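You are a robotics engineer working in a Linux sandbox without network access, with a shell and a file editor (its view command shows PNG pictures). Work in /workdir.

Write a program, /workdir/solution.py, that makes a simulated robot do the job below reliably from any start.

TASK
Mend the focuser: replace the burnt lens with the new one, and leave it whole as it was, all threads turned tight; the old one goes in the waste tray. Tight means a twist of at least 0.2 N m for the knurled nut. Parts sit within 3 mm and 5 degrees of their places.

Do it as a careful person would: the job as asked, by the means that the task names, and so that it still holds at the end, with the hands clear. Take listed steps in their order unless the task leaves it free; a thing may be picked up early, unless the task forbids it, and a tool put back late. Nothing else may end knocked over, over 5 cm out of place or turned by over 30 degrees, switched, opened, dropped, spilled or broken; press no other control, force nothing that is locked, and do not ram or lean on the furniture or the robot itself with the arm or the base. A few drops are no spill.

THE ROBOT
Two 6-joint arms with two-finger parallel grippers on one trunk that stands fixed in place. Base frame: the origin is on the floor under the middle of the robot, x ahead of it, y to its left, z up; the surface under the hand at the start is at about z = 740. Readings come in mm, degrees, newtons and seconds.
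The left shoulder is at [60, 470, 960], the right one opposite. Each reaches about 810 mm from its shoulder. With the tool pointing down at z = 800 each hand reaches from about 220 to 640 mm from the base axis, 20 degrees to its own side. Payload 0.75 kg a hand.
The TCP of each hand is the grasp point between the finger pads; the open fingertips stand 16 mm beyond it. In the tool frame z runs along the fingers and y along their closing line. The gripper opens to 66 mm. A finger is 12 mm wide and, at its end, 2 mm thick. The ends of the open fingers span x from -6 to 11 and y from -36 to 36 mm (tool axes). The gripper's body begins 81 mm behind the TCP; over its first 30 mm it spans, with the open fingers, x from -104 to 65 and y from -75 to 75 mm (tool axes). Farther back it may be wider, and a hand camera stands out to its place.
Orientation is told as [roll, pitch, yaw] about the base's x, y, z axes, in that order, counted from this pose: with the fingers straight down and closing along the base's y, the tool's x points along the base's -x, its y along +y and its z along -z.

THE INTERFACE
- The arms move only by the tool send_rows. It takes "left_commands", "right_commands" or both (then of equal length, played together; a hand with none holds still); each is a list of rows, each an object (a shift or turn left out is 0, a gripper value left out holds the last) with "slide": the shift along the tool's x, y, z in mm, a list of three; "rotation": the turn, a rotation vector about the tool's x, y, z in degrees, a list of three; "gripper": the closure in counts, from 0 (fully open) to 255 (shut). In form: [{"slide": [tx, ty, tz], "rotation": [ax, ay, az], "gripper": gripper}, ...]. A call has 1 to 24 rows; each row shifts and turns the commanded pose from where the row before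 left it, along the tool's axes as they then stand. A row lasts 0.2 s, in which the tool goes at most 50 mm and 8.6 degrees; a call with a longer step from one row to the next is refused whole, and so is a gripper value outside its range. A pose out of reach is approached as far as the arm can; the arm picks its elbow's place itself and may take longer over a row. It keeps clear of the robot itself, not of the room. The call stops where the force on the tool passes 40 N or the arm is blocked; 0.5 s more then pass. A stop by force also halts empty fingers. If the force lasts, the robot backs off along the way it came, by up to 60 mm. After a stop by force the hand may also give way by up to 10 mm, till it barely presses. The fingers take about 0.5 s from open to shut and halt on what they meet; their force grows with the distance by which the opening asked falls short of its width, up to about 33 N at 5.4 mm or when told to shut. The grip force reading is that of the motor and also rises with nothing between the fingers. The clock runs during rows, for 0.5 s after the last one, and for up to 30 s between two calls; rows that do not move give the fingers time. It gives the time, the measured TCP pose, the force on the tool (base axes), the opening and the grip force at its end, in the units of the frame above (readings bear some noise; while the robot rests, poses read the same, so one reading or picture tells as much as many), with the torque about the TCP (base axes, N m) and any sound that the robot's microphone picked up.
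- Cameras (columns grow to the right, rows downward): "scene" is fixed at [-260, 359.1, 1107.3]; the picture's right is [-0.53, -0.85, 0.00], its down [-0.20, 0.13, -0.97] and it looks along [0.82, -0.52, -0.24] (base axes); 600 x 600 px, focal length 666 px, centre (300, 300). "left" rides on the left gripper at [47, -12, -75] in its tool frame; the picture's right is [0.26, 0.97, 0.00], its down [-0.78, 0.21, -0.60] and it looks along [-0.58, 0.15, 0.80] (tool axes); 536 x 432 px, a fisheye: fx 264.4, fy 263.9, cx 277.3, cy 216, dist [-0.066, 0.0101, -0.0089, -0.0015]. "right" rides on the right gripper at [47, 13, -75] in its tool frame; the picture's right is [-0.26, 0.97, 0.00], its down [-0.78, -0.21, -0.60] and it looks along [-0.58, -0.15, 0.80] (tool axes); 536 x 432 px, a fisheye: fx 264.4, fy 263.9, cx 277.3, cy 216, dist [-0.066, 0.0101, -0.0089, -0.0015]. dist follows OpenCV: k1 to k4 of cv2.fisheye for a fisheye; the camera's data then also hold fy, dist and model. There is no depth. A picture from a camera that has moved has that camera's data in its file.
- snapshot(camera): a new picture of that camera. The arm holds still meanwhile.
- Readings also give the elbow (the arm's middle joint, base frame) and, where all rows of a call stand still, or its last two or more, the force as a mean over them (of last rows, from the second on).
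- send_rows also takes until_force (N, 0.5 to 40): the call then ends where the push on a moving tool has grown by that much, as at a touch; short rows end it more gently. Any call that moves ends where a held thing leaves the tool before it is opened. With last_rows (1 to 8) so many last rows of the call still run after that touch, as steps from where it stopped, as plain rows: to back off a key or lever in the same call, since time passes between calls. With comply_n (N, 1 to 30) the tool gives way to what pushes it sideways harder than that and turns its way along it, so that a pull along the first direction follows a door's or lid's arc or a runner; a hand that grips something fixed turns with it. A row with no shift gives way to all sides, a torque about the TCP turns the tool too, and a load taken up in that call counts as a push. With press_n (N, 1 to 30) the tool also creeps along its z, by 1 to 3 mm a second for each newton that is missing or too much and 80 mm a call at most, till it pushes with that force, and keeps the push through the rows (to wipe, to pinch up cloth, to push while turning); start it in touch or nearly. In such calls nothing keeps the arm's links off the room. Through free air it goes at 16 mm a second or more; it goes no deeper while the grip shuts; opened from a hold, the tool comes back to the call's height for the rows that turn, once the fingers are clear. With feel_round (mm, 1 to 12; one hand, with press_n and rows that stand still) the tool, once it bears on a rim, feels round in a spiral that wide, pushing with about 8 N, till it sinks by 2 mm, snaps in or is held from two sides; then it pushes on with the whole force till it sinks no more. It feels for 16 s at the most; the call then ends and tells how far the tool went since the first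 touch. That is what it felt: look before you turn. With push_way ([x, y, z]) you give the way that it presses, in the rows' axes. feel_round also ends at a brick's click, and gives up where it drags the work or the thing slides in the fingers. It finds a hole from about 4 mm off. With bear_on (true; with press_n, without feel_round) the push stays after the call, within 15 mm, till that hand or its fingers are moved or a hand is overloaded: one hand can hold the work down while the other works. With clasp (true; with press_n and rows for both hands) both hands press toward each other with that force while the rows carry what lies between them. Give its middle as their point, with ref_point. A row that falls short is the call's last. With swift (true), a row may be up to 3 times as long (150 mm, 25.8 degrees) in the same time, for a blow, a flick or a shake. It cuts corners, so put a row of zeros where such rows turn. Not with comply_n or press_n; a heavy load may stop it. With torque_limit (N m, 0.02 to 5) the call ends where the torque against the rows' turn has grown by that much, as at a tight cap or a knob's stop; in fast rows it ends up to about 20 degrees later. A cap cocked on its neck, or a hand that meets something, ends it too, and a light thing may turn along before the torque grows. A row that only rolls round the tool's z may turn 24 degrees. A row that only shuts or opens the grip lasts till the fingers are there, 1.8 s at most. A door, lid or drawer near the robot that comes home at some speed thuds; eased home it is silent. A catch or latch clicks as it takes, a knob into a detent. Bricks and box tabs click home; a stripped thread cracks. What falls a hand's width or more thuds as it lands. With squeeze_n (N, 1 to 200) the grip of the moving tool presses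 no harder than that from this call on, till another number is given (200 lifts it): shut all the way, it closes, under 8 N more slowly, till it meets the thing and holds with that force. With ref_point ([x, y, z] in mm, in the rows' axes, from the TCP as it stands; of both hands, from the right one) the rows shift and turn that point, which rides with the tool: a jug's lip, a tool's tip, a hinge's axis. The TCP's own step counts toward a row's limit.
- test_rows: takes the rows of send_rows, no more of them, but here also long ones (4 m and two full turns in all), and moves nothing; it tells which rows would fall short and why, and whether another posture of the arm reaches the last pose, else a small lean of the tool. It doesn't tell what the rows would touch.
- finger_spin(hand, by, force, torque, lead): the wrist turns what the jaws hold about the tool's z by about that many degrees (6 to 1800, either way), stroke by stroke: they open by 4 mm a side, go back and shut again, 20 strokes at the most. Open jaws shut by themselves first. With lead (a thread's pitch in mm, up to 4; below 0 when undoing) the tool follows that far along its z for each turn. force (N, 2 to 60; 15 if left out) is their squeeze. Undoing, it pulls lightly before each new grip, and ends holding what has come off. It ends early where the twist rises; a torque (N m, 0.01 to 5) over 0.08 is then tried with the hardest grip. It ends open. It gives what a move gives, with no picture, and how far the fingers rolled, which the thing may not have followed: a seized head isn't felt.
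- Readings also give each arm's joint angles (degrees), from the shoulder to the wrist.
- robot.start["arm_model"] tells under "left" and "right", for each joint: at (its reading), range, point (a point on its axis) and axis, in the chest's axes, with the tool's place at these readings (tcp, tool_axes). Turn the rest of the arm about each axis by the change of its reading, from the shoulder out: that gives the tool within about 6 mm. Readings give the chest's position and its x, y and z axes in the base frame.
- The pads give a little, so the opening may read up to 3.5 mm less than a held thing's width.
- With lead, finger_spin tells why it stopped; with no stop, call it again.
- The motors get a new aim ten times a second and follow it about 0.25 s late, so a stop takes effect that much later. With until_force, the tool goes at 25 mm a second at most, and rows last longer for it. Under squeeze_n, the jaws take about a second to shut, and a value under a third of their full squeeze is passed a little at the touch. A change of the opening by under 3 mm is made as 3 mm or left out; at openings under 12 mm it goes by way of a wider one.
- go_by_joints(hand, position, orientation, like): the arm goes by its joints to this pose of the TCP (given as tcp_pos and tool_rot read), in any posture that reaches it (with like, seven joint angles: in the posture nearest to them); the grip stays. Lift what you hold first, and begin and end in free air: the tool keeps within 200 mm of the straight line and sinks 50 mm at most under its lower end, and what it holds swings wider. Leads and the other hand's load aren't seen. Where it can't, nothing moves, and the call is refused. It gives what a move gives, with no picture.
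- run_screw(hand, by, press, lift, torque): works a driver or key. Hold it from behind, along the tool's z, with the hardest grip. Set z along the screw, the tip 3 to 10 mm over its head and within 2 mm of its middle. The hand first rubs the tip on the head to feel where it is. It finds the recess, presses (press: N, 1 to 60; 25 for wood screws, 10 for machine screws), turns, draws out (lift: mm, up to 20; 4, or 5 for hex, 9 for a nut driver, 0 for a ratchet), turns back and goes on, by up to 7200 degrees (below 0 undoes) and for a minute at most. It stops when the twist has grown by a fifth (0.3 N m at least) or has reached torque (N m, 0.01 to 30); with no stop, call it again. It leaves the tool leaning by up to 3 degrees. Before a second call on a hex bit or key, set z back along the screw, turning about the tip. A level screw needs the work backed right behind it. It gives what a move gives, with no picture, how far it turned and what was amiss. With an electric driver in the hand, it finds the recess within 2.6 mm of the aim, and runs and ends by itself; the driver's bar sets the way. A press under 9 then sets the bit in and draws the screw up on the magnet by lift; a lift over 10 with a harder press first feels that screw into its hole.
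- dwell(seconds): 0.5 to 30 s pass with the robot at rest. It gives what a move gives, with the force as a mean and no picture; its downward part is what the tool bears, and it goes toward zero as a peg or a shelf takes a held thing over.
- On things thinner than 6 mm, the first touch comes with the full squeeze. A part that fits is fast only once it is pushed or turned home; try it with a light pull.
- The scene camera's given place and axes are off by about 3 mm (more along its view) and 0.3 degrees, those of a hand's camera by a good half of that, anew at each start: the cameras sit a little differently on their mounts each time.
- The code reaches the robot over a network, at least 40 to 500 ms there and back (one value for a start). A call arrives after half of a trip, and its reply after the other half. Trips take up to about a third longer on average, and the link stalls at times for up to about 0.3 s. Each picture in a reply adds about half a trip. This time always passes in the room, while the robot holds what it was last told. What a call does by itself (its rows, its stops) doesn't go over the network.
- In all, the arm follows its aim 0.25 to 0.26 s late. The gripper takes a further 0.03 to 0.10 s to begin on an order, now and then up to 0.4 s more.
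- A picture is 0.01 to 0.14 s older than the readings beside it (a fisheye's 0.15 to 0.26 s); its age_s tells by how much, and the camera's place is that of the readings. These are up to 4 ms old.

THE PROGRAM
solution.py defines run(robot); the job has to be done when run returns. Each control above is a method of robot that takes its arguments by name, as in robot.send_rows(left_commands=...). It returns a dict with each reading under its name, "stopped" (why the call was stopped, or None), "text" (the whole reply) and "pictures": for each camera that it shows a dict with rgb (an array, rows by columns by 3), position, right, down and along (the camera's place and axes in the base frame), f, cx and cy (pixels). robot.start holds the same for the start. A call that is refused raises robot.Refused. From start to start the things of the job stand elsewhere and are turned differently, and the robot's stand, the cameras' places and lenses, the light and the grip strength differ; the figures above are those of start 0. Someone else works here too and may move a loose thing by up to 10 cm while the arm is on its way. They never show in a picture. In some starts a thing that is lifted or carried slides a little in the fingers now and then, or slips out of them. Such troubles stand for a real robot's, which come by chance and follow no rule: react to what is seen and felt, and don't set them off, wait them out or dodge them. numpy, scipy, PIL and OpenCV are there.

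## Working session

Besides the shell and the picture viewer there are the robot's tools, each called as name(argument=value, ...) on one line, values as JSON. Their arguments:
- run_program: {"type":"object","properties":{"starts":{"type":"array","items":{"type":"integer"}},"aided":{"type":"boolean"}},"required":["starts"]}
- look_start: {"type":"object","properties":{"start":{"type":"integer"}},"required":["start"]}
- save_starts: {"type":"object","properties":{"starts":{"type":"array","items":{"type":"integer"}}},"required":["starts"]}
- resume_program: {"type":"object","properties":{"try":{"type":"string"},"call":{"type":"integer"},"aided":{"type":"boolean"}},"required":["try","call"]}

Start 0 reads:
clock: 0.0
left_tcp_pos: [353.7, 23.9, 1001.0]
left_tool_rot: [0.8, 0.5, -0.1]
left_wrist_force: [-0.6, 1.3, -0.1]
left_wrist_torque: [0.04, -0.01, 0.02]
left_width: 66.0
left_gripper_force: 0.1
left_joint angles: [56.7, 41.0, 0.0, 38.7, 0.0, 101.2, 56.5]
left_elbow: [193.2, 268.1, 1146.9]
right_tcp_pos: [425.5, -426.4, 1044.9]
right_tool_rot: [-0.1, 0.6, -0.2]
right_wrist_force: [1.0, -0.1, -0.3]
right_wrist_torque: [-0.02, -0.01, 0.0]
right_width: 66.0
right_gripper_force: 0.0
right_joint angles: [6.8, 2.1, 0.0, 90.4, 0.0, 88.2, 6.9]
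right_elbow: [130.0, -461.9, 1257.9]
chest position: [0.0, 0.1, 960.2]
chest axes: [[1.0, -0.0002, 0.0], [0.0002, 1.0, 0.0], [0.0, 0.0, 1.0]]
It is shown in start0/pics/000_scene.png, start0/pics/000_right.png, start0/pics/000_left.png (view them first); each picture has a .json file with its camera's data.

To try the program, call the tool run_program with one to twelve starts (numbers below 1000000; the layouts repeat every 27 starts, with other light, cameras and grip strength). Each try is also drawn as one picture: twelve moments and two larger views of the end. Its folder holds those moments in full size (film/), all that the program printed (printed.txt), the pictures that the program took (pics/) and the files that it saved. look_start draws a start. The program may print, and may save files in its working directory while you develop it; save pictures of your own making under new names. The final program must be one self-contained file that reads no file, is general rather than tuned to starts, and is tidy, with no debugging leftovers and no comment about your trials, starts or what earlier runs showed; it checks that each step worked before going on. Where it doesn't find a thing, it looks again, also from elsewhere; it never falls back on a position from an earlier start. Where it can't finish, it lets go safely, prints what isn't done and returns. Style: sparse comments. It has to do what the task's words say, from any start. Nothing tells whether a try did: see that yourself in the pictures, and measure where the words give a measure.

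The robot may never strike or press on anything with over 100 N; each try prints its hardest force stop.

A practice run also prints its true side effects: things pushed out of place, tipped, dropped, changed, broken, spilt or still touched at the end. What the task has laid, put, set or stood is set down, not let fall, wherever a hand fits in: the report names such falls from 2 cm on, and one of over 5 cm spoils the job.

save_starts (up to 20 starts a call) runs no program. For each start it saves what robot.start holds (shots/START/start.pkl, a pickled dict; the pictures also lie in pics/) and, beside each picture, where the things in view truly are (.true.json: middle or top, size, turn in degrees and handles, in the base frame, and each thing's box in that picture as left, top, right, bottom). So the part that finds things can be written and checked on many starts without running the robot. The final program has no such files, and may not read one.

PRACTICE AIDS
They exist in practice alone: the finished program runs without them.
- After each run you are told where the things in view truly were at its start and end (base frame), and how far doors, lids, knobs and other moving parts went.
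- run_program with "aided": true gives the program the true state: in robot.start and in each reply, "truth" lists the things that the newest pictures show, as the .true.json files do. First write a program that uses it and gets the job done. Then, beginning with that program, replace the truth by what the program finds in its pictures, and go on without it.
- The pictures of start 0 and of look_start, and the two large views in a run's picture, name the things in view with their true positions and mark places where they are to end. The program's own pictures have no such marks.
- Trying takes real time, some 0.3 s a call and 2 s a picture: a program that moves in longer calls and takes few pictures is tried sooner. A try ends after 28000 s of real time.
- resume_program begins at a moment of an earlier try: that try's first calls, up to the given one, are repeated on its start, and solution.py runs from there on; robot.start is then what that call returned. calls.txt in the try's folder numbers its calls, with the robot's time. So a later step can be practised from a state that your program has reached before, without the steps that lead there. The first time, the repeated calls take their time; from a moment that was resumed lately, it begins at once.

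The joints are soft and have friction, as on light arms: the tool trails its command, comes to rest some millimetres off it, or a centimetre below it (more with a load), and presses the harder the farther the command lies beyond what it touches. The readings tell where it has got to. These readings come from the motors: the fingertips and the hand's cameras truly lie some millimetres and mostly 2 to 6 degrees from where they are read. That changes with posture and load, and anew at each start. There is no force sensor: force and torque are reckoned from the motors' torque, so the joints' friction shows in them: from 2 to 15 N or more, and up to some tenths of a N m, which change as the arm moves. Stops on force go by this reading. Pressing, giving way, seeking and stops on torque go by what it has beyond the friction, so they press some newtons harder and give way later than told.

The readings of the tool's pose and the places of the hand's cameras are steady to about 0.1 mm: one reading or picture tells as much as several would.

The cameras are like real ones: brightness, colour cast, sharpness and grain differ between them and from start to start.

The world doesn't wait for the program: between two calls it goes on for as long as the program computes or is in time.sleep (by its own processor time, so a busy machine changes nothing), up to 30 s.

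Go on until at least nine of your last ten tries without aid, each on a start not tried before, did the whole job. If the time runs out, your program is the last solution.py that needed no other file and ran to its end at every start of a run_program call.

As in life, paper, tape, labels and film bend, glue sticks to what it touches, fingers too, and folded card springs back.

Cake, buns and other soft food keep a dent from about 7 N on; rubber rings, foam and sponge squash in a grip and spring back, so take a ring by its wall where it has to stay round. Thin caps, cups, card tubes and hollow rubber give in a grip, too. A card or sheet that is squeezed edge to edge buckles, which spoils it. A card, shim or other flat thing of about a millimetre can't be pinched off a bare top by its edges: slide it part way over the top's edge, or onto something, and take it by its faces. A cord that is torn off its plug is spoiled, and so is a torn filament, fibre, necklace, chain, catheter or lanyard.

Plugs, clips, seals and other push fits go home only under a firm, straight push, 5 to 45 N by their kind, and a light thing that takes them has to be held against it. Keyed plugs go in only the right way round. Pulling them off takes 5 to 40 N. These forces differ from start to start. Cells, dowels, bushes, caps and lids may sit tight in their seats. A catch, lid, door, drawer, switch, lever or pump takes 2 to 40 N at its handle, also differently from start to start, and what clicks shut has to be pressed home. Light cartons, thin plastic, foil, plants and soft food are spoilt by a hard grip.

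```bash
cd /workdir; ls -laR . | head -50; nproc; free -g; python3 -c "import cv2, numpy, scipy; print(cv2.__version__, numpy.__version__, scipy.__version__)"; for f in start0/pics/*.json; do echo $f; cat $f; echo; done
```

```text
.:
total 16
drwxr-xr-x  4 agent agent 4096 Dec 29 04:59 .
drwxr-xr-x 22 root  root  4096 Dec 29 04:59 ..
drwxr-xr-x  2 agent agent 4096 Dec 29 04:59 pics
drwxr-xr-x  3 agent agent 4096 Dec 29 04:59 start0

./pics:
total 8
drwxr-xr-x 2 agent agent 4096 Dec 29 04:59 .
drwxr-xr-x 4 agent agent 4096 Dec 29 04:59 ..

./start0:
total 12
drwxr-xr-x 3 agent agent 4096 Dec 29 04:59 .
drwxr-xr-x 4 agent agent 4096 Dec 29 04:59 ..
drwxr-xr-x 2 agent agent 4096 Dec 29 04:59 pics

./start0/pics:
total 1032
drwxr-xr-x 2 agent agent   4096 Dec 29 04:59 .
drwxr-xr-x 3 agent agent   4096 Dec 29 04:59 ..
-rw-r--r-- 1 agent agent    271 Jan  1  1970 000_left.json
-rw-r--r-- 1 agent agent 264689 Jan  1  1970 000_left.png
-rw-r--r-- 1 agent agent    274 Jan  1  1970 000_right.json
-rw-r--r-- 1 agent agent 323175 Jan  1  1970 000_right.png
-rw-r--r-- 1 agent agent    198 Jan  1  1970 000_scene.json
-rw-r--r-- 1 agent agent 443800 Jan  1  1970 000_scene.png
2
               total        used        free      shared  buff/cache   available
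Mem:               3           0           3           0           0           3
Swap:              0           0           0
4.12.0 2.3.5 1.16.1
start0/pics/000_left.json
{"position": [306.4, 11.1, 1077.3], "right": [-0.2542, 0.967, 0.0135], "down": [0.7804, 0.1969, 0.5935], "along": [0.5714, 0.1614, -0.8046], "f": 264.4, "cx": 277.3, "cy": 216.0, "fy": 263.9, "dist": [-0.066, 0.0101, -0.0089, -0.0015], "model": "fisheye", "age_s": 0.216}
start0/pics/000_right.json
{"position": [379.4, -412.6, 1121.7], "right": [0.2581, 0.9661, -0.0042], "down": [0.7808, -0.206, 0.5899], "along": [0.569, -0.1556, -0.8075], "f": 264.4, "cx": 277.3, "cy": 216.0, "fy": 263.9, "dist": [-0.066, 0.0101, -0.0089, -0.0015], "model": "fisheye", "age_s": 0.199}
start0/pics/000_scene.json
{"position": [-260.0, 359.1, 1107.3], "right": [-0.5309, -0.8474, 0.0], "down": [-0.2035, 0.1275, -0.9707], "along": [0.8226, -0.5154, -0.2401], "f": 665.5, "cx": 300.0, "cy": 300.0, "age_s": 0.123}
```

View /workdir/start0/pics/000_scene.png

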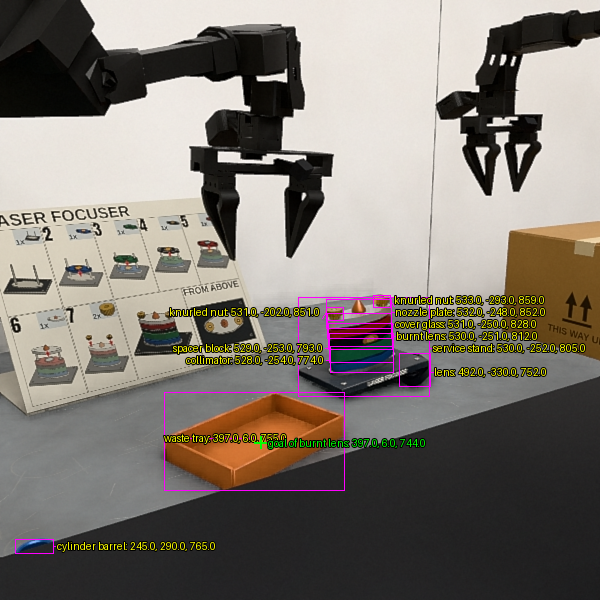

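View /workdir/start0/pics/000_right.png

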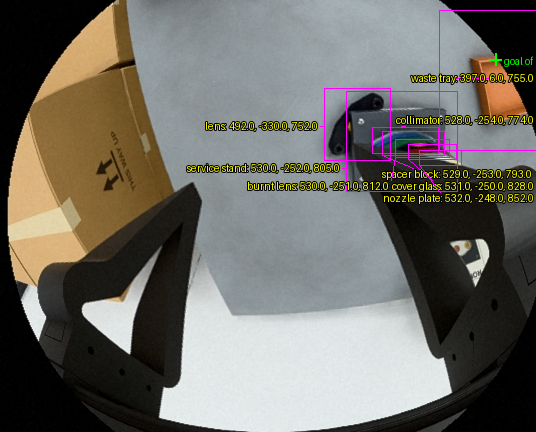

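View /workdir/start0/pics/000_left.png

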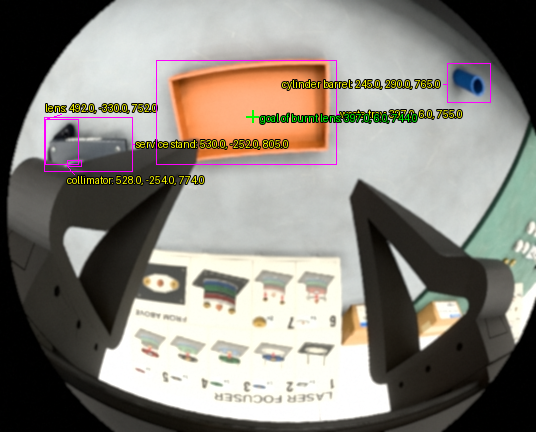

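save_starts(starts=[0,1,2,3,4,5,6,7,8,9,10,11,12,13])

```text
shots/0: start.pkl, pics/000_scene.true.json, pics/000_right.true.json, pics/000_left.true.json
shots/1: start.pkl, pics/000_scene.true.json, pics/000_right.true.json, pics/000_left.true.json
shots/2: start.pkl, pics/000_scene.true.json, pics/000_right.true.json, pics/000_left.true.json
shots/3: start.pkl, pics/000_scene.true.json, pics/000_right.true.json, pics/000_left.true.json
shots/4: start.pkl, pics/000_scene.true.json, pics/000_right.true.json, pics/000_left.true.json
shots/5: start.pkl, pics/000_scene.true.json, pics/000_right.true.json, pics/000_left.true.json
shots/6: start.pkl, pics/000_scene.true.json, pics/000_right.true.json, pics/000_left.true.json
shots/7: start.pkl, pics/000_scene.true.json, pics/000_right.true.json, pics/000_left.true.json
shots/8: start.pkl, pics/000_scene.true.json, pics/000_right.true.json, pics/000_left.true.json
shots/9: start.pkl, pics/000_scene.true.json, pics/000_right.true.json, pics/000_left.true.json
shots/10: start.pkl, pics/000_scene.true.json, pics/000_right.true.json, pics/000_left.true.json
shots/11: start.pkl, pics/000_scene.true.json, pics/000_right.true.json, pics/000_left.true.json
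shots/12: start.pkl, pics/000_scene.true.json, pics/000_right.true.json, pics/000_left.true.json
shots/13: start.pkl, pics/000_scene.true.json, pics/000_right.true.json, pics/000_left.true.json
```

look_start(start=1)

```text
clock: 0.0
left_tcp_pos: [289.3, -18.5, 1001.3]
left_tool_rot: [0.8, 0.3, -0.1]
left_wrist_force: [-0.7, -0.3, -0.4]
left_wrist_torque: [0.0, 0.04, 0.01]
left_width: 66.0
left_gripper_force: 0.1
left_joint angles: [64.9, 43.4, 0.0, 34.2, 0.0, 103.2, 64.7]
left_elbow: [166.0, 244.1, 1137.0]
right_tcp_pos: [291.2, -356.8, 1040.2]
right_tool_rot: [-0.1, 0.4, 0.1]
right_wrist_force: [-0.2, -0.2, -0.8]
right_wrist_torque: [0.03, 0.0, 0.0]
right_width: 66.0
right_gripper_force: 0.0
right_joint angles: [26.0, -18.8, 0.0, 113.2, 0.1, 86.0, 25.8]
right_elbow: [23.9, -488.0, 1263.0]
chest position: [-0.0, -0.1, 960.1]
chest axes: [[1.0, 0.0, 0.0], [0.0, 1.0, 0.0], [0.0, 0.0, 1.0]]
pictures: runs/002_start1/pics/000_scene.png, runs/002_start1/pics/000_right.png, runs/002_start1/pics/000_left.png
```

```bash
cd /workdir; ls -R shots/0; cat shots/0/pics/000_scene.true.json; echo; python3 -c "
import pickle
d=pickle.load(open('shots/0/start.pkl','rb'))
for k,v in d.items():
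    if k=='pictures':
        for c,p in v.items(): print(c,{a:(b if a!='rgb' else b.shape) for a,b in p.items()})
    else: print(k,repr(v))
"
```

```text
shots/0:
pics
start.pkl

shots/0/pics:
000_left.json
000_left.png
000_left.true.json
000_right.json
000_right.png
000_right.true.json
000_scene.json
000_scene.png
000_scene.true.json
{"time_s": 0.0, "things": [{"name": "service stand", "centre": [530.0, -252.0, 805.0], "size": [170.0, 120.0, 114.0], "yaw": -89.0, "tilt": 5, "foot_top_z": [739.0, 871.0], "box": [298, 297, 429, 396]}, {"name": "collimator", "centre": [528.0, -254.0, 774.0], "size": [118.0, 48.0, 16.0], "yaw": -89.0, "tilt": 5, "foot_top_z": [761.0, 788.0], "box": [330, 346, 393, 372]}, {"name": "spacer block", "centre": [529.0, -253.0, 793.0], "size": [118.0, 48.0, 22.0], "yaw": -89.0, "tilt": 5, "foot_top_z": [776.0, 810.0], "box": [329, 333, 393, 362]}, {"name": "lens", "centre": [492.0, -330.0, 752.0], "size": [118.0, 48.0, 16.0], "yaw": -43.0, "tilt": 10, "foot_top_z": [740.0, 764.0], "box": [399, 353, 430, 386]}, {"name": "cover glass", "centre": [531.0, -250.0, 828.0], "size": [118.0, 48.0, 16.0], "yaw": -89.0, "tilt": 5, "foot_top_z": [814.0, 842.0], "box": [327, 313, 391, 338]}, {"name": "nozzle plate", "centre": [532.0, -248.0, 852.0], "size": [118.0, 48.0, 31.0], "yaw": -89.0, "tilt": 5, "foot_top_z": [830.0, 873.0], "box": [326, 299, 391, 328]}, {"name": "knurled nut", "centre": [531.0, -202.0, 851.0], "size": [25.0, 25.0, 14.0], "yaw": -89.0, "tilt": 5, "foot_top_z": [843.0, 860.0], "box": [326, 307, 343, 320]}, {"name": "knurled nut", "centre": [533.0, -293.0, 859.0], "size": [25.0, 25.0, 14.0], "yaw": -89.0, "tilt": 5, "foot_top_z": [850.0, 867.0], "box": [373, 295, 390, 307]}, {"name": "burnt lens", "centre": [530.0, -251.0, 812.0], "size":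 [118.0, 48.0, 16.0], "yaw": -89.0, "tilt": 5, "foot_top_z": [798.0, 826.0], "box": [328, 323, 392, 349]}, {"name": "waste tray", "top": [397.0, 6.0, 744.0], "size": [178.0, 108.0], "yaw": 107.0}, {"name": "waste tray", "centre": [397.0, 6.0, 755.0], "size": [190.0, 120.0, 30.0], "yaw": 107.0, "tilt": 0, "foot_top_z": [740.0, 770.0], "box": [164, 392, 344, 490]}, {"name": "cylinder barrel", "centre": [245.0, 290.0, 765.0], "size": [32.0, 32.0, 50.0], "yaw": -81.0, "tilt": 0, "foot_top_z": [740.0, 790.0], "box": [15, 539, 53, 553]}]}
stopped None
text 'clock: 0.0\nleft_tcp_pos: [353.7, 23.9, 1001.0]\nleft_tool_rot: [0.8, 0.5, -0.1]\nleft_wrist_force: [-0.6, 1.3, -0.1]\nleft_wrist_torque: [0.04, -0.01, 0.02]\nleft_width: 66.0\nleft_gripper_force: 0.1\nleft_joint angles: [56.7, 41.0, 0.0, 38.7, 0.0, 101.2, 56.5]\nleft_elbow: [193.2, 268.1, 1146.9]\nright_tcp_pos: [425.5, -426.4, 1044.9]\nright_tool_rot: [-0.1, 0.6, -0.2]\nright_wrist_force: [1.0, -0.1, -0.3]\nright_wrist_torque: [-0.02, -0.01, 0.0]\nright_width: 66.0\nright_gripper_force: 0.0\nright_joint angles: [6.8, 2.1, 0.0, 90.4, 0.0, 88.2, 6.9]\nright_elbow: [130.0, -461.9, 1257.9]\nchest position: [0.0, 0.1, 960.2]\nchest axes: [[1.0, -0.0002, 0.0], [0.0002, 1.0, 0.0], [0.0, 0.0, 1.0]]'
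clock 0.0
left_tcp_pos [353.7, 23.9, 1001.0]
left_tool_rot [0.8, 0.5, -0.1]
left_wrist_force [-0.6, 1.3, -0.1]
left_wrist_torque [0.04, -0.01, 0.02]
left_width 66.0
left_gripper_force 0.1
left_joint angles [56.7, 41.0, 0.0, 38.7, 0.0, 101.2, 56.5]
left_elbow [193.2, 268.1, 1146.9]
right_tcp_pos [425.5, -426.4, 1044.9]
right_tool_rot [-0.1, 0.6, -0.2]
right_wrist_force [1.0, -0.1, -0.3]
right_wrist_torque [-0.02, -0.01, 0.0]
right_width 66.0
right_gripper_force 0.0
right_joint angles [6.8, 2.1, 0.0, 90.4, 0.0, 88.2, 6.9]
right_elbow [130.0, -461.9, 1257.9]
chest position [0.0, 0.1, 960.2]
chest axes [[1.0, -0.0002, 0.0], [0.0002, 1.0, 0.0], [0.0, 0.0, 1.0]]
scene {'position': array([-260. ,  359.1, 1107.3]), 'right': array([-0.5309, -0.8474,  0.    ]), 'down': array([-0.2035,  0.1275, -0.9707]), 'along': array([ 0.8226, -0.5154, -0.2401]), 'f': 665.5, 'cx': 300.0, 'cy': 300.0, 'age_s': 0.123, 'rgb': (600, 600, 3)}
right {'position': array([ 379.4, -412.6, 1121.7]), 'right': array([ 0.2581,  0.9661, -0.0042]), 'down': array([ 0.7808, -0.206 ,  0.5899]), 'along': array([ 0.569 , -0.1556, -0.8075]), 'f': 264.4, 'cx': 277.3, 'cy': 216.0, 'fy': 263.9, 'dist': array([-0.066 ,  0.0101, -0.0089, -0.0015]), 'model': 'fisheye', 'age_s': 0.199, 'rgb': (432, 536, 3)}
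left {'position': array([ 306.4,   11.1, 1077.3]), 'right': array([-0.2542,  0.967 ,  0.0135]), 'down': array([0.7804, 0.1969, 0.5935]), 'along': array([ 0.5714,  0.1614, -0.8046]), 'f': 264.4, 'cx': 277.3, 'cy': 216.0, 'fy': 263.9, 'dist': array([-0.066 ,  0.0101, -0.0089, -0.0015]), 'model': 'fisheye', 'age_s': 0.216, 'rgb': (432, 536, 3)}
arm_model {'left': {'at': [56.65, 41.01, 0.01, 38.74, 0.01, 101.17, 56.48], 'range': [[-175.0, 175.0], [-104.0, 70.0], [0.0, 0.0], [2.0, 178.0], [-175.0, 175.0], [-105.0, 126.0], [-175.0, 175.0]], 'point': [[60.0, 470.0, -48.1], [60.0, 470.0, 0.0], [60.0, 470.0, 0.0], [192.9, 268.0, 187.3], [301.1, 103.6, 222.9], [355.2, 21.4, 240.7], [354.3, 22.8, 136.0]], 'axis': [[0.0, 0.0, -1.0], [0.8354, 0.5497, 0.0], [0.0, 0.0, 0.0], [0.8354, 0.5497, 0.0], [-0.5409, 0.822, -0.178], [0.8354, 0.5497, -0.0001], [0.0089, -0.0133, 0.9999]], 'slides': [False, False, False, False, False, False, False], 'tcp': [353.5, 24.1, 41.0], 'tool_axes': [[-1.0, 0.0022, 0.0081], [0.0023, 0.9999, 0.0133], [-0.0081, 0.0133, -0.9999]]}, 'right': {'at': [6.84, 2.1, 0.0, 90.36, 0.01, 88.18, 6.94], 'range': [[-175.0, 175.0], [-104.0, 70.0], [0.0, 0.0], [2.0, 178.0], [-175.0, 175.0], [-105.0, 126.0], [-175.0, 175.0]], 'point': [[60.0, -470.0, -48.0], [60.0, -470.0, 0.0], [60.0, -470.0, 0.0], [130.0, -461.6, 297.6], [328.4, -437.8, 289.0], [427.6, -425.9, 284.7], [426.4, -426.1, 180.0]], 'axis': [[0.0, 0.0, 1.0], [-0.119, 0.9929, 0.0], [0.0, 0.0, 0.0], [-0.119, 0.9929, 0.0], [0.992, 0.1189, -0.0429], [-0.119, 0.9929, 0.0001], [-0.0111, -0.0012, -0.9999]], 'slides': [False, False, False, False, False, False, False], 'tcp': [425.5, -426.2, 85.0], 'tool_axes': [[-0.9999, 0.0026, 0.0103], [0.0025, 1.0, -0.0012], [-0.0103, -0.0012, -0.9999]]}}
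```

save_starts(starts=[14,15,16,17,18,19,20,21,22,23,24,25,26])

```text
shots/14: start.pkl, pics/000_scene.true.json, pics/000_right.true.json, pics/000_left.true.json
shots/15: start.pkl, pics/000_scene.true.json, pics/000_right.true.json, pics/000_left.true.json
shots/16: start.pkl, pics/000_scene.true.json, pics/000_right.true.json, pics/000_left.true.json
shots/17: start.pkl, pics/000_scene.true.json, pics/000_right.true.json, pics/000_left.true.json
shots/18: start.pkl, pics/000_scene.true.json, pics/000_right.true.json, pics/000_left.true.json
shots/19: start.pkl, pics/000_scene.true.json, pics/000_right.true.json, pics/000_left.true.json
shots/20: start.pkl, pics/000_scene.true.json, pics/000_right.true.json, pics/000_left.true.json
shots/21: start.pkl, pics/000_scene.true.json, pics/000_right.true.json, pics/000_left.true.json
shots/22: start.pkl, pics/000_scene.true.json, pics/000_right.true.json, pics/000_left.true.json
shots/23: start.pkl, pics/000_scene.true.json, pics/000_right.true.json, pics/000_left.true.json
shots/24: start.pkl, pics/000_scene.true.json, pics/000_right.true.json, pics/000_left.true.json
shots/25: start.pkl, pics/000_scene.true.json, pics/000_right.true.json, pics/000_left.true.json
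shots/26: start.pkl, pics/000_scene.true.json, pics/000_right.true.json, pics/000_left.true.json
```

```bash
cd /workdir; mkdir -p tools tmp; cat > tools/sum.py <<'E'
import json,pickle,sys
for s in range(27):
    T={}
    L=[]
    for c in ('scene','left','right'):
        for t in json.load(open(f'shots/{s}/pics/000_{c}.true.json'))['things']:
            k=(t['name'],tuple(t.get('centre',t.get('top'))))
            if k not in T: T[k]=t
    d=pickle.load(open(f'shots/{s}/start.pkl','rb'))
    print('==',s,d['left_tcp_pos'],d['right_tcp_pos'],d['scene']['position'],d['chest position'], d['left']['f'],d['right']['f'])
    for k,t in T.items():
        if 'centre' in t: print('   ',t['name'],t['centre'],t['size'],t['yaw'],t['tilt'],t['foot_top_z'])
E
python3 tools/sum.py | head -230
```

```text
Traceback (most recent call last):
  File "/workdir/tools/sum.py", line 10, in <module>
    print('==',s,d['left_tcp_pos'],d['right_tcp_pos'],d['scene']['position'],d['chest position'], d['left']['f'],d['right']['f'])
                                                      ~^^^^^^^^^
KeyError: 'scene'
```

```bash
cd /workdir; cat > tools/mont.py <<'E'
import pickle,numpy as np,cv2
for part in range(3):
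    ims=[]
    for s in range(part*9,part*9+9):
        d=pickle.load(open(f'shots/{s}/start.pkl','rb'))
        im=d['scene']['rgb'][:,:,::-1].copy()
        cv2.putText(im,str(s),(10,590),0,1,(0,255,255),2)
        ims.append(im)
    M=np.vstack([np.hstack(ims[i*3:i*3+3]) for i in range(3)])
    cv2.imwrite(f'tmp/scene{part}.png',M)
E
python3 tools/mont.py
```

```text
Traceback (most recent call last):
  File "/workdir/tools/mont.py", line 6, in <module>
    im=d['scene']['rgb'][:,:,::-1].copy()
       ~^^^^^^^^^
KeyError: 'scene'
```

```bash
cd /workdir; sed -i "s/d\['scene'\]/d['pictures']['scene']/g; s/d\['left'\]/d['pictures']['left']/g; s/d\['right'\]/d['pictures']['right']/g" tools/sum.py tools/mont.py; python3 tools/mont.py; python3 tools/sum.py | grep -v -E "collimator|spacer|cover|burnt" 
```

```text
== 0 [353.7, 23.9, 1001.0] [425.5, -426.4, 1044.9] [-260.   359.1 1107.3] [0.0, 0.1, 960.2] 264.4 264.4
    service stand [530.0, -252.0, 805.0] [170.0, 120.0, 114.0] -89.0 5 [739.0, 871.0]
    lens [492.0, -330.0, 752.0] [118.0, 48.0, 16.0] -43.0 10 [740.0, 764.0]
    nozzle plate [532.0, -248.0, 852.0] [118.0, 48.0, 31.0] -89.0 5 [830.0, 873.0]
    knurled nut [531.0, -202.0, 851.0] [25.0, 25.0, 14.0] -89.0 5 [843.0, 860.0]
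    knurled nut [533.0, -293.0, 859.0] [25.0, 25.0, 14.0] -89.0 5 [850.0, 867.0]
    waste tray [397.0, 6.0, 755.0] [190.0, 120.0, 30.0] 107.0 0 [740.0, 770.0]
    cylinder barrel [245.0, 290.0, 765.0] [32.0, 32.0, 50.0] -81.0 0 [740.0, 790.0]
== 1 [289.3, -18.5, 1001.3] [291.2, -356.8, 1040.2] [  68.9 -849.6 1157.3] [-0.0, -0.1, 960.1] 264.4 264.4
    service stand [525.0, -254.0, 807.0] [170.0, 120.0, 114.0] -55.0 8 [738.0, 875.0]
    lens [585.0, -302.0, 748.0] [118.0, 48.0, 16.0] -68.0 0 [740.0, 756.0]
    nozzle plate [519.0, -255.0, 853.0] [118.0, 48.0, 31.0] -55.0 8 [831.0, 874.0]
    knurled nut [492.0, -217.0, 854.0] [25.0, 25.0, 14.0] -55.0 8 [845.0, 863.0]
    knurled nut [544.0, -293.0, 859.0] [25.0, 25.0, 14.0] -55.0 8 [850.0, 868.0]
    waste tray [410.0, -64.0, 755.0] [190.0, 120.0, 30.0] -178.0 0 [740.0, 770.0]
    cylinder barrel [245.0, 240.0, 765.0] [32.0, 32.0, 50.0] -81.0 0 [740.0, 790.0]
== 2 [337.6, 106.9, 1032.6] [325.8, -139.0, 1033.3] [ 163.7 -830.7 1421.8] [0.1, -0.1, 960.1] 264.4 264.4
    service stand [457.0, -66.0, 797.0] [170.0, 120.0, 114.0] -54.0 0 [740.0, 853.0]
    lens [644.0, -437.0, 748.0] [118.0, 48.0, 16.0] -85.0 0 [740.0, 756.0]
    nozzle plate [457.0, -66.0, 843.0] [118.0, 48.0, 31.0] -54.0 0 [828.0, 859.0]
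    knurled nut [430.0, -29.0, 847.0] [25.0, 25.0, 14.0] -54.0 0 [840.0, 854.0]
    knurled nut [484.0, -103.0, 847.0] [25.0, 25.0, 14.0] -54.0 0 [840.0, 854.0]
    cylinder barrel [295.0, 240.0, 765.0] [32.0, 32.0, 50.0] -81.0 0 [740.0, 790.0]
    waste tray [560.0, 180.0, 755.0] [190.0, 120.0, 30.0] -90.0 0 [740.0, 770.0]
== 3 [342.5, 88.8, 1002.5] [292.5, -199.8, 1102.7] [ 104.4 -737.  1281.3] [-0.0, -0.1, 960.0] 264.4 264.4
    service stand [493.0, -136.0, 804.0] [170.0, 120.0, 114.0] -16.0 8 [739.0, 869.0]
    lens [515.0, -236.0, 748.0] [118.0, 48.0, 16.0] -59.0 0 [740.0, 756.0]
    nozzle plate [494.0, -130.0, 850.0] [118.0, 48.0, 31.0] -16.0 8 [831.0, 869.0]
    knurled nut [450.0, -116.0, 854.0] [25.0, 25.0, 14.0] -16.0 8 [845.0, 862.0]
    knurled nut [539.0, -142.0, 854.0] [25.0, 25.0, 14.0] -16.0 8 [845.0, 862.0]
    waste tray [572.0, 118.0, 755.0] [190.0, 120.0, 30.0] -39.0 0 [740.0, 770.0]
    cylinder barrel [295.0, 390.0, 765.0] [32.0, 32.0, 50.0] -81.0 0 [740.0, 790.0]
== 4 [350.8, 50.3, 1002.3] [359.0, -214.3, 1049.2] [ -93.3  501.  1205.2] [0.0, 0.0, 960.2] 264.4 264.4
    service stand [468.0, -157.0, 797.0] [170.0, 120.0, 114.0] -120.0 0 [740.0, 853.0]
    lens [438.0, -326.0, 748.0] [118.0, 48.0, 16.0] -88.0 0 [740.0, 756.0]
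    nozzle plate [468.0, -157.0, 843.0] [118.0, 48.0, 31.0] -120.0 0 [828.0, 859.0]
    knurled nut [491.0, -117.0, 847.0] [25.0, 25.0, 14.0] -120.0 0 [840.0, 854.0]
    knurled nut [445.0, -197.0, 847.0] [25.0, 25.0, 14.0] -120.0 0 [840.0, 854.0]
    cylinder barrel [245.0, 240.0, 765.0] [32.0, 32.0, 50.0] -81.0 0 [740.0, 790.0]
    waste tray [510.0, 180.0, 755.0] [190.0, 120.0, 30.0] -90.0 0 [740.0, 770.0]
== 5 [338.3, 105.4, 1032.8] [322.6, -147.0, 1051.3] [ 194.1 -666.3 1138.8] [-0.1, 0.1, 960.1] 264.4 264.4
    service stand [545.0, -122.0, 801.0] [170.0, 120.0, 114.0] -77.0 3 [739.0, 863.0]
    lens [519.0, -185.0, 756.0] [118.0, 48.0, 16.0] -114.0 8 [739.0, 772.0]
    nozzle plate [547.0, -120.0, 848.0] [118.0, 48.0, 31.0] -77.0 3 [829.0, 866.0]
    knurled nut [536.0, -76.0, 850.0] [25.0, 25.0, 14.0] -77.0 3 [842.0, 858.0]
    knurled nut [558.0, -165.0, 852.0] [25.0, 25.0, 14.0] -77.0 3 [845.0, 860.0]
    cylinder barrel [295.0, 390.0, 765.0] [32.0, 32.0, 50.0] -81.0 0 [740.0, 790.0]
    waste tray [560.0, 330.0, 755.0] [190.0, 120.0, 30.0] -90.0 0 [740.0, 770.0]
== 6 [346.8, 72.8, 1028.0] [383.6, -298.3, 1047.1] [  52.8  865.1 1563.4] [-0.0, -0.1, 960.0] 264.4 264.4
    service stand [529.0, -147.0, 797.0] [170.0, 120.0, 114.0] -133.0 0 [740.0, 853.0]
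    lens [514.0, -348.0, 748.0] [118.0, 48.0, 16.0] -88.0 0 [740.0, 756.0]
    nozzle plate [529.0, -147.0, 843.0] [118.0, 48.0, 31.0] -133.0 0 [828.0, 859.0]
    knurled nut [561.0, -114.0, 847.0] [25.0, 25.0, 14.0] -133.0 0 [840.0, 854.0]
    knurled nut [498.0, -181.0, 847.0] [25.0, 25.0, 14.0] -133.0 0 [840.0, 854.0]
    cylinder barrel [245.0, 240.0, 765.0] [32.0, 32.0, 50.0] -81.0 0 [740.0, 790.0]
    waste tray [510.0, 180.0, 755.0] [190.0, 120.0, 30.0] -90.0 0 [740.0, 770.0]
== 7 [354.5, 6.0, 1001.2] [354.7, -332.6, 1096.7] [  15.8 -694.6 1263. ] [0.0, -0.0, 960.0] 264.4 264.4
    service stand [484.0, -212.0, 797.0] [170.0, 120.0, 114.0] -39.0 0 [740.0, 853.0]
    lens [623.0, -283.0, 748.0] [118.0, 48.0, 16.0] -72.0 0 [740.0, 756.0]
    nozzle plate [484.0, -212.0, 843.0] [118.0, 48.0, 31.0] -39.0 0 [828.0, 859.0]
    knurled nut [448.0, -183.0, 847.0] [25.0, 25.0, 14.0] -39.0 0 [840.0, 854.0]
    knurled nut [520.0, -241.0, 847.0] [25.0, 25.0, 14.0] -39.0 0 [840.0, 854.0]
    waste tray [510.0, 180.0, 755.0] [190.0, 120.0, 30.0] -90.0 0 [740.0, 770.0]
    cylinder barrel [245.0, 240.0, 765.0] [32.0, 32.0, 50.0] -81.0 0 [740.0, 790.0]
== 8 [393.5, 301.7, 1052.5] [344.5, -80.8, 1001.7] [   11.2 -1029.8  1136.2] [-0.3, 0.1, 959.9] 264.4 264.4
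    service stand [465.0, 53.0, 797.0] [170.0, 120.0, 114.0] -66.0 0 [740.0, 853.0]
    lens [649.0, -141.0, 748.0] [118.0, 48.0, 16.0] -68.0 0 [740.0, 756.0]
    nozzle plate [464.0, 53.0, 843.0] [118.0, 48.0, 31.0] -66.0 0 [828.0, 859.0]
    knurled nut [446.0, 95.0, 847.0] [25.0, 25.0, 14.0] -66.0 0 [840.0, 854.0]
    knurled nut [483.0, 11.0, 847.0] [25.0, 25.0, 14.0] -66.0 0 [840.0, 854.0]
    cylinder barrel [245.0, 340.0, 765.0] [32.0, 32.0, 50.0] -81.0 0 [740.0, 790.0]
    waste tray [510.0, 280.0, 755.0] [190.0, 120.0, 30.0] -90.0 0 [740.0, 770.0]
== 9 [330.6, 126.7, 1048.9] [327.1, -135.5, 1003.8] [ 135.2  764.4 1134.8] [0.1, 0.1, 960.0] 264.4 264.4
    service stand [465.0, -44.0, 797.0] [170.0, 120.0, 114.0] -138.0 0 [740.0, 854.0]
    lens [383.0, -102.0, 751.0] [118.0, 48.0, 16.0] -96.0 5 [739.0, 763.0]
    nozzle plate [466.0, -44.0, 844.0] [118.0, 48.0, 31.0] -138.0 0 [828.0, 860.0]
    knurled nut [500.0, -13.0, 847.0] [25.0, 25.0, 14.0] -138.0 0 [840.0, 854.0]
    knurled nut [432.0, -75.0, 848.0] [25.0, 25.0, 14.0] -138.0 0 [840.0, 855.0]
    waste tray [501.0, 202.0, 755.0] [190.0, 120.0, 30.0] -20.0 0 [740.0, 770.0]
== 10 [354.1, 4.8, 1000.8] [367.5, -417.8, 1029.6] [   40.1 -1263.5  1206.4] [-0.0, 0.0, 959.9] 264.4 264.4
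    service stand [486.0, -269.0, 797.0] [170.0, 120.0, 114.0] -153.0 0 [740.0, 853.0]
    lens [376.0, -443.0, 748.0] [118.0, 48.0, 16.0] 44.0 0 [740.0, 756.0]
    nozzle plate [486.0, -269.0, 843.0] [118.0, 48.0, 31.0] -153.0 0 [828.0, 859.0]
    knurled nut [527.0, -248.0, 847.0] [25.0, 25.0, 14.0] -153.0 0 [840.0, 854.0]
    knurled nut [445.0, -290.0, 847.0] [25.0, 25.0, 14.0] -153.0 0 [840.0, 854.0]
    cylinder barrel [245.0, 190.0, 765.0] [32.0, 32.0, 50.0] -81.0 0 [740.0, 790.0]
    waste tray [510.0, 130.0, 755.0] [190.0, 120.0, 30.0] -90.0 0 [740.0, 770.0]
    leaflet [707.0, -231.0, 873.0] [420.0, 193.0, 265.0] -92.0 0 [740.0, 1005.0]
== 11 [277.6, 83.7, 1072.5] [347.2, -233.4, 1089.8] [  81.7 -859.  1136.7] [0.0, -0.0, 960.0] 264.4 264.4
    service stand [496.0, -114.0, 797.0] [170.0, 120.0, 114.0] -27.0 0 [740.0, 853.0]
    lens [686.0, -358.0, 748.0] [118.0, 48.0, 16.0] -69.0 0 [740.0, 756.0]
    nozzle plate [496.0, -114.0, 843.0] [118.0, 48.0, 31.0] -27.0 0 [828.0, 859.0]
    knurled nut [456.0, -93.0, 847.0] [25.0, 25.0, 14.0] -27.0 0 [840.0, 854.0]
    knurled nut [537.0, -135.0, 847.0] [25.0, 25.0, 14.0] -27.0 0 [840.0, 854.0]
    cylinder barrel [295.0, 240.0, 765.0] [32.0, 32.0, 50.0] -81.0 0 [740.0, 790.0]
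    waste tray [560.0, 180.0, 755.0] [190.0, 120.0, 30.0] -90.0 0 [740.0, 770.0]
== 12 [352.8, 30.9, 1001.8] [439.4, -395.8, 1058.2] [ 187.1 -960.9 1118.4] [-0.1, 0.1, 959.9] 264.4 264.4
    service stand [377.0, -162.0, 797.0] [170.0, 120.0, 114.0] -27.0 0 [740.0, 853.0]
    lens [597.0, -252.0, 748.0] [118.0, 48.0, 16.0] -70.0 0 [740.0, 756.0]
    nozzle plate [377.0, -162.0, 843.0] [118.0, 48.0, 31.0] -27.0 0 [828.0, 859.0]
    knurled nut [336.0, -141.0, 847.0] [25.0, 25.0, 14.0] -27.0 0 [840.0, 854.0]
    knurled nut [418.0, -183.0, 847.0] [25.0, 25.0, 14.0] -27.0 0 [840.0, 854.0]
    waste tray [564.0, 84.0, 755.0] [190.0, 120.0, 30.0] 154.0 0 [740.0, 770.0]
    cylinder barrel [295.0, 290.0, 765.0] [32.0, 32.0, 50.0] -81.0 0 [740.0, 790.0]
== 13 [340.9, 95.3, 1002.8] [367.3, -200.1, 1040.9] [   35.2 -1436.6  1213.4] [-0.1, 0.1, 960.0] 264.4 264.4
    service stand [505.0, -114.0, 797.0] [170.0, 120.0, 114.0] -111.0 0 [740.0, 853.0]
    lens [391.0, -155.0, 748.0] [118.0, 48.0, 16.0] -79.0 0 [740.0, 756.0]
    nozzle plate [505.0, -113.0, 843.0] [118.0, 48.0, 31.0] -111.0 0 [828.0, 859.0]
    knurled nut [522.0, -71.0, 847.0] [25.0, 25.0, 14.0] -111.0 0 [840.0, 854.0]
    knurled nut [489.0, -157.0, 847.0] [25.0, 25.0, 14.0] -111.0 0 [840.0, 854.0]
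    waste tray [455.0, 162.0, 755.0] [190.0, 120.0, 30.0] -80.0 0 [740.0, 770.0]
    cylinder barrel [245.0, 390.0, 765.0] [32.0, 32.0, 50.0] -81.0 0 [740.0, 790.0]
== 14 [326.4, 137.7, 1058.2] [312.3, -167.9, 1076.4] [ -355.4 -1300.6  1342.9] [0.0, 0.1, 960.0] 264.4 264.4
    service stand [490.0, -66.0, 797.0] [170.0, 120.0, 114.0] -96.0 0 [740.0, 853.0]
    lens [536.0, -308.0, 748.0] [118.0, 48.0, 16.0] -106.0 0 [740.0, 756.0]
    nozzle plate [490.0, -66.0, 843.0] [118.0, 48.0, 31.0] -96.0 0 [828.0, 859.0]
    knurled nut [495.0, -20.0, 847.0] [25.0, 25.0, 14.0] -96.0 0 [840.0, 854.0]
    knurled nut [485.0, -112.0, 847.0] [25.0, 25.0, 14.0] -96.0 0 [840.0, 854.0]
    cylinder barrel [345.0, 290.0, 765.0] [32.0, 32.0, 50.0] -81.0 0 [740.0, 790.0]
    waste tray [610.0, 230.0, 755.0] [190.0, 120.0, 30.0] -90.0 0 [740.0, 770.0]
== 15 [354.1, 4.8, 1001.0] [287.9, -344.3, 1051.2] [  125.3 -1204.1  1276. ] [0.2, 0.0, 960.0] 264.4 264.4
    service stand [496.0, -287.0, 797.0] [170.0, 120.0, 114.0] -86.0 0 [740.0, 854.0]
    lens [566.0, -350.0, 751.0] [118.0, 48.0, 16.0] -75.0 6 [739.0, 764.0]
    nozzle plate [496.0, -287.0, 844.0] [118.0, 48.0, 31.0] -86.0 0 [828.0, 860.0]
    knurled nut [492.0, -241.0, 847.0] [25.0, 25.0, 14.0] -86.0 0 [840.0, 854.0]
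    knurled nut [499.0, -333.0, 847.0] [25.0, 25.0, 14.0] -86.0 0 [840.0, 854.0]
    cylinder barrel [345.0, 240.0, 765.0] [32.0, 32.0, 50.0] -81.0 0 [740.0, 790.0]
    waste tray [569.0, 13.0, 755.0] [190.0, 120.0, 30.0] -95.0 0 [740.0, 770.0]
== 16 [347.6, 66.2, 1001.8] [307.2, -176.5, 1069.7] [ 165.6 -761.6 1162.3] [-0.2, 0.0, 960.1] 264.4 264.4
    service stand [427.0, -105.0, 797.0] [170.0, 120.0, 114.0] -12.0 0 [740.0, 854.0]
    lens [522.0, -95.0, 749.0] [118.0, 48.0, 16.0] -58.0 3 [739.0, 759.0]
    nozzle plate [427.0, -105.0, 843.0] [118.0, 48.0, 31.0] -12.0 0 [828.0, 859.0]
    knurled nut [382.0, -96.0, 847.0] [25.0, 25.0, 14.0] -12.0 0 [840.0, 854.0]
    knurled nut [472.0, -114.0, 847.0] [25.0, 25.0, 14.0] -12.0 0 [840.0, 854.0]
    waste tray [521.0, 115.0, 755.0] [190.0, 120.0, 30.0] 125.0 0 [740.0, 770.0]
    cylinder barrel [245.0, 390.0, 765.0] [32.0, 32.0, 50.0] -81.0 0 [740.0, 790.0]
== 17 [342.5, 90.5, 1002.5] [299.1, -189.0, 1110.3] [ -104.6 -1240.5  1800.5] [-0.2, 0.0, 960.0] 264.4 264.4
    service stand [517.0, -183.0, 797.0] [170.0, 120.0, 114.0] -23.0 0 [740.0, 854.0]
    lens [607.0, -190.0, 750.0] [118.0, 48.0, 16.0] -68.0 5 [739.0, 761.0]
    nozzle plate [516.0, -183.0, 844.0] [118.0, 48.0, 31.0] -23.0 0 [828.0, 860.0]
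    knurled nut [474.0, -165.0, 847.0] [25.0, 25.0, 14.0] -23.0 0 [840.0, 854.0]
    knurled nut [559.0, -201.0, 847.0] [25.0, 25.0, 14.0] -23.0 0 [840.0, 855.0]
    cylinder barrel [245.0, 240.0, 765.0] [32.0, 32.0, 50.0] -81.0 0 [740.0, 790.0]
    waste tray [510.0, 180.0, 755.0] [190.0, 120.0, 30.0] -90.0 0 [740.0, 770.0]
== 18 [350.7, 228.4, 1061.4] [336.9, -105.8, 1001.9] [  31.9 -901.9 1099.7] [-0.1, -0.1, 960.1] 264.4 264.4
    service stand [413.0, 18.0, 797.0] [170.0, 120.0, 114.0] -45.0 0 [740.0, 853.0]
    lens [606.0, -375.0, 748.0] [118.0, 48.0, 16.0] -87.0 0 [740.0, 756.0]
    nozzle plate [413.0, 18.0, 843.0] [118.0, 48.0, 31.0] -45.0 0 [828.0, 859.0]
    knurled nut [380.0, 50.0, 847.0] [25.0, 25.0, 14.0] -45.0 0 [840.0, 854.0]
    knurled nut [446.0, -14.0, 847.0] [25.0, 25.0, 14.0] -45.0 0 [840.0, 854.0]
    cylinder barrel [245.0, 340.0, 765.0] [32.0, 32.0, 50.0] -81.0 0 [740.0, 790.0]
    waste tray [510.0, 280.0, 755.0] [190.0, 120.0, 30.0] -90.0 0 [740.0, 770.0]
    leaflet [739.0, 14.0, 873.0] [420.0, 193.0, 265.0] -98.0 0 [740.0, 1005.0]
== 19 [266.0, 117.3, 1090.0] [307.7, -175.2, 1112.2] [  -7.7 -828.8 1158.7] [-0.1, -0.0, 960.1] 264.4 264.4
    service stand [461.0, -69.0, 797.0] [170.0, 120.0, 114.0] -69.0 0 [740.0, 853.0]
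    lens [673.0, -340.0, 748.0] [118.0, 48.0, 16.0] -69.0 0 [740.0, 756.0]
    nozzle plate [461.0, -68.0, 843.0] [118.0, 48.0, 31.0] -69.0 0 [828.0, 859.0]
    knurled nut [444.0, -26.0, 847.0] [25.0, 25.0, 14.0] -69.0 0 [840.0, 854.0]
    knurled nut [477.0, -111.0, 847.0] [25.0, 25.0, 14.0] -69.0 0 [840.0, 854.0]
    cylinder barrel [245.0, 240.0, 765.0] [32.0, 32.0, 50.0] -81.0 0 [740.0, 790.0]
    waste tray [510.0, 180.0, 755.0] [190.0, 120.0, 30.0] -90.0 0 [740.0, 770.0]
== 20 [350.8, 47.6, 1001.2] [326.9, -261.0, 1118.9] [  104.1 -1182.6  1383.2] [-0.0, 0.1, 960.1] 264.4 264.4
    service stand [403.0, -197.0, 797.0] [170.0, 120.0, 114.0] -30.0 0 [740.0, 853.0]
    lens [606.0, -332.0, 748.0] [118.0, 48.0, 16.0] -74.0 0 [740.0, 756.0]
    nozzle plate [403.0, -197.0, 843.0] [118.0, 48.0, 31.0] -30.0 0 [828.0, 859.0]
    knurled nut [363.0, -174.0, 847.0] [25.0, 25.0, 14.0] -30.0 0 [840.0, 854.0]
    knurled nut [443.0, -220.0, 847.0] [25.0, 25.0, 14.0] -30.0 0 [840.0, 854.0]
    cylinder barrel [245.0, 240.0, 765.0] [32.0, 32.0, 50.0] -81.0 0 [740.0, 790.0]
    waste tray [510.0, 180.0, 755.0] [190.0, 120.0, 30.0] -90.0 0 [740.0, 770.0]
== 21 [354.0, 10.8, 1000.6] [412.0, -362.6, 1098.3] [  28.4 -732.4 1255.5] [0.1, -0.0, 960.0] 264.4 264.4
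    service stand [535.0, -231.0, 800.0] [170.0, 120.0, 114.0] -74.0 3 [740.0, 859.0]
    lens [495.0, -298.0, 754.0] [118.0, 48.0, 16.0] -104.0 6 [740.0, 769.0]
    nozzle plate [538.0, -230.0, 846.0] [118.0, 48.0, 31.0] -74.0 3 [829.0, 863.0]
    knurled nut [525.0, -186.0, 850.0] [25.0, 25.0, 14.0] -74.0 3 [842.0, 857.0]
    knurled nut [551.0, -274.0, 850.0] [25.0, 25.0, 14.0] -74.0 3 [842.0, 857.0]
    waste tray [505.0, -17.0, 755.0] [190.0, 120.0, 30.0] 167.0 0 [740.0, 770.0]
    cylinder barrel [295.0, 240.0, 765.0] [32.0, 32.0, 50.0] -81.0 0 [740.0, 790.0]
    leaflet [770.0, -58.0, 873.0] [420.0, 193.0, 265.0] -93.0 0 [740.0, 1005.0]
== 22 [341.1, 95.9, 1025.1] [327.3, -135.2, 1051.5] [  -17.3 -1063.   1329.5] [0.0, -0.1, 960.1] 264.4 264.4
    service stand [450.0, -100.0, 797.0] [170.0, 120.0, 114.0] -90.0 0 [740.0, 853.0]
    lens [512.0, -298.0, 748.0] [118.0, 48.0, 16.0] -62.0 0 [740.0, 756.0]
    nozzle plate [450.0, -99.0, 843.0] [118.0, 48.0, 31.0] -90.0 0 [828.0, 859.0]
    knurled nut [450.0, -54.0, 847.0] [25.0, 25.0, 14.0] -90.0 0 [840.0, 854.0]
    knurled nut [450.0, -146.0, 847.0] [25.0, 25.0, 14.0] -90.0 0 [840.0, 854.0]
    cylinder barrel [245.0, 340.0, 765.0] [32.0, 32.0, 50.0] -81.0 0 [740.0, 790.0]
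    waste tray [510.0, 280.0, 755.0] [190.0, 120.0, 30.0] -90.0 0 [740.0, 770.0]
== 23 [353.9, 13.4, 1001.2] [341.3, -361.4, 1134.1] [    7.7 -1622.3  1341.2] [-0.0, -0.0, 960.0] 264.4 264.4
    service stand [463.0, -232.0, 797.0] [170.0, 120.0, 114.0] -74.0 0 [740.0, 853.0]
    lens [584.0, -411.0, 748.0] [118.0, 48.0, 16.0] -86.0 0 [740.0, 756.0]
    nozzle plate [463.0, -232.0, 843.0] [118.0, 48.0, 31.0] -74.0 0 [828.0, 859.0]
    knurled nut [451.0, -188.0, 847.0] [25.0, 25.0, 14.0] -74.0 0 [840.0, 854.0]
    knurled nut [476.0, -277.0, 847.0] [25.0, 25.0, 14.0] -74.0 0 [840.0, 854.0]
    waste tray [510.0, 180.0, 755.0] [190.0, 120.0, 30.0] -90.0 0 [740.0, 770.0]
    cylinder barrel [245.0, 240.0, 765.0] [32.0, 32.0, 50.0] -81.0 0 [740.0, 790.0]
== 24 [351.0, 229.2, 1083.2] [334.4, -115.8, 1003.1] [ 109.1 1199.9 1264.8] [0.0, -0.2, 959.9] 264.4 264.4
    service stand [350.0, 11.0, 797.0] [170.0, 120.0, 114.0] -41.0 0 [740.0, 853.0]
    lens [624.0, -334.0, 748.0] [118.0, 48.0, 16.0] -70.0 0 [740.0, 756.0]
    nozzle plate [350.0, 11.0, 843.0] [118.0, 48.0, 31.0] -41.0 0 [828.0, 859.0]
    knurled nut [315.0, 42.0, 847.0] [25.0, 25.0, 14.0] -41.0 0 [840.0, 854.0]
    knurled nut [384.0, -19.0, 847.0] [25.0, 25.0, 14.0] -41.0 0 [840.0, 854.0]
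    cylinder barrel [245.0, 290.0, 765.0] [32.0, 32.0, 50.0] -81.0 0 [740.0, 790.0]
    waste tray [510.0, 230.0, 755.0] [190.0, 120.0, 30.0] -90.0 0 [740.0, 770.0]
    leaflet [731.0, -7.0, 873.0] [420.0, 193.0, 265.0] -92.0 0 [740.0, 1005.0]
== 25 [351.4, 45.6, 1001.6] [338.8, -246.0, 1102.6] [  81.4 -688.6 1212.9] [0.0, -0.2, 959.9] 264.4 264.4
    service stand [408.0, -119.0, 799.0] [170.0, 120.0, 114.0] -63.0 3 [740.0, 858.0]
    lens [470.0, -163.0, 753.0] [118.0, 48.0, 16.0] -74.0 6 [739.0, 767.0]
    nozzle plate [406.0, -120.0, 846.0] [118.0, 48.0, 31.0] -63.0 3 [829.0, 862.0]
    knurled nut [385.0, -79.0, 849.0] [25.0, 25.0, 14.0] -63.0 3 [842.0, 857.0]
    knurled nut [427.0, -161.0, 849.0] [25.0, 25.0, 14.0] -63.0 3 [842.0, 857.0]
    waste tray [458.0, 160.0, 755.0] [190.0, 120.0, 30.0] -59.0 0 [740.0, 770.0]
    cylinder barrel [245.0, 390.0, 765.0] [32.0, 32.0, 50.0] -81.0 0 [740.0, 790.0]
== 26 [346.8, 72.7, 1001.9] [376.6, -181.5, 1003.6] [  -87.1 -1404.3  1483.6] [-0.2, -0.0, 959.9] 264.4 264.4
    service stand [373.0, -84.0, 797.0] [170.0, 120.0, 114.0] -15.0 0 [740.0, 853.0]
    lens [499.0, -144.0, 748.0] [118.0, 48.0, 16.0] -56.0 0 [740.0, 756.0]
    nozzle plate [373.0, -84.0, 843.0] [118.0, 48.0, 31.0] -15.0 0 [828.0, 859.0]
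    knurled nut [329.0, -72.0, 847.0] [25.0, 25.0, 14.0] -15.0 0 [840.0, 854.0]
    knurled nut [418.0, -96.0, 847.0] [25.0, 25.0, 14.0] -15.0 0 [840.0, 854.0]
    waste tray [492.0, 181.0, 755.0] [190.0, 120.0, 30.0] 40.0 0 [740.0, 770.0]
    cylinder barrel [245.0, 390.0, 765.0] [32.0, 32.0, 50.0] -81.0 0 [740.0, 790.0]
    leaflet [754.0, 158.0, 873.0] [420.0, 193.0, 265.0] -89.0 0 [740.0, 1005.0]
```

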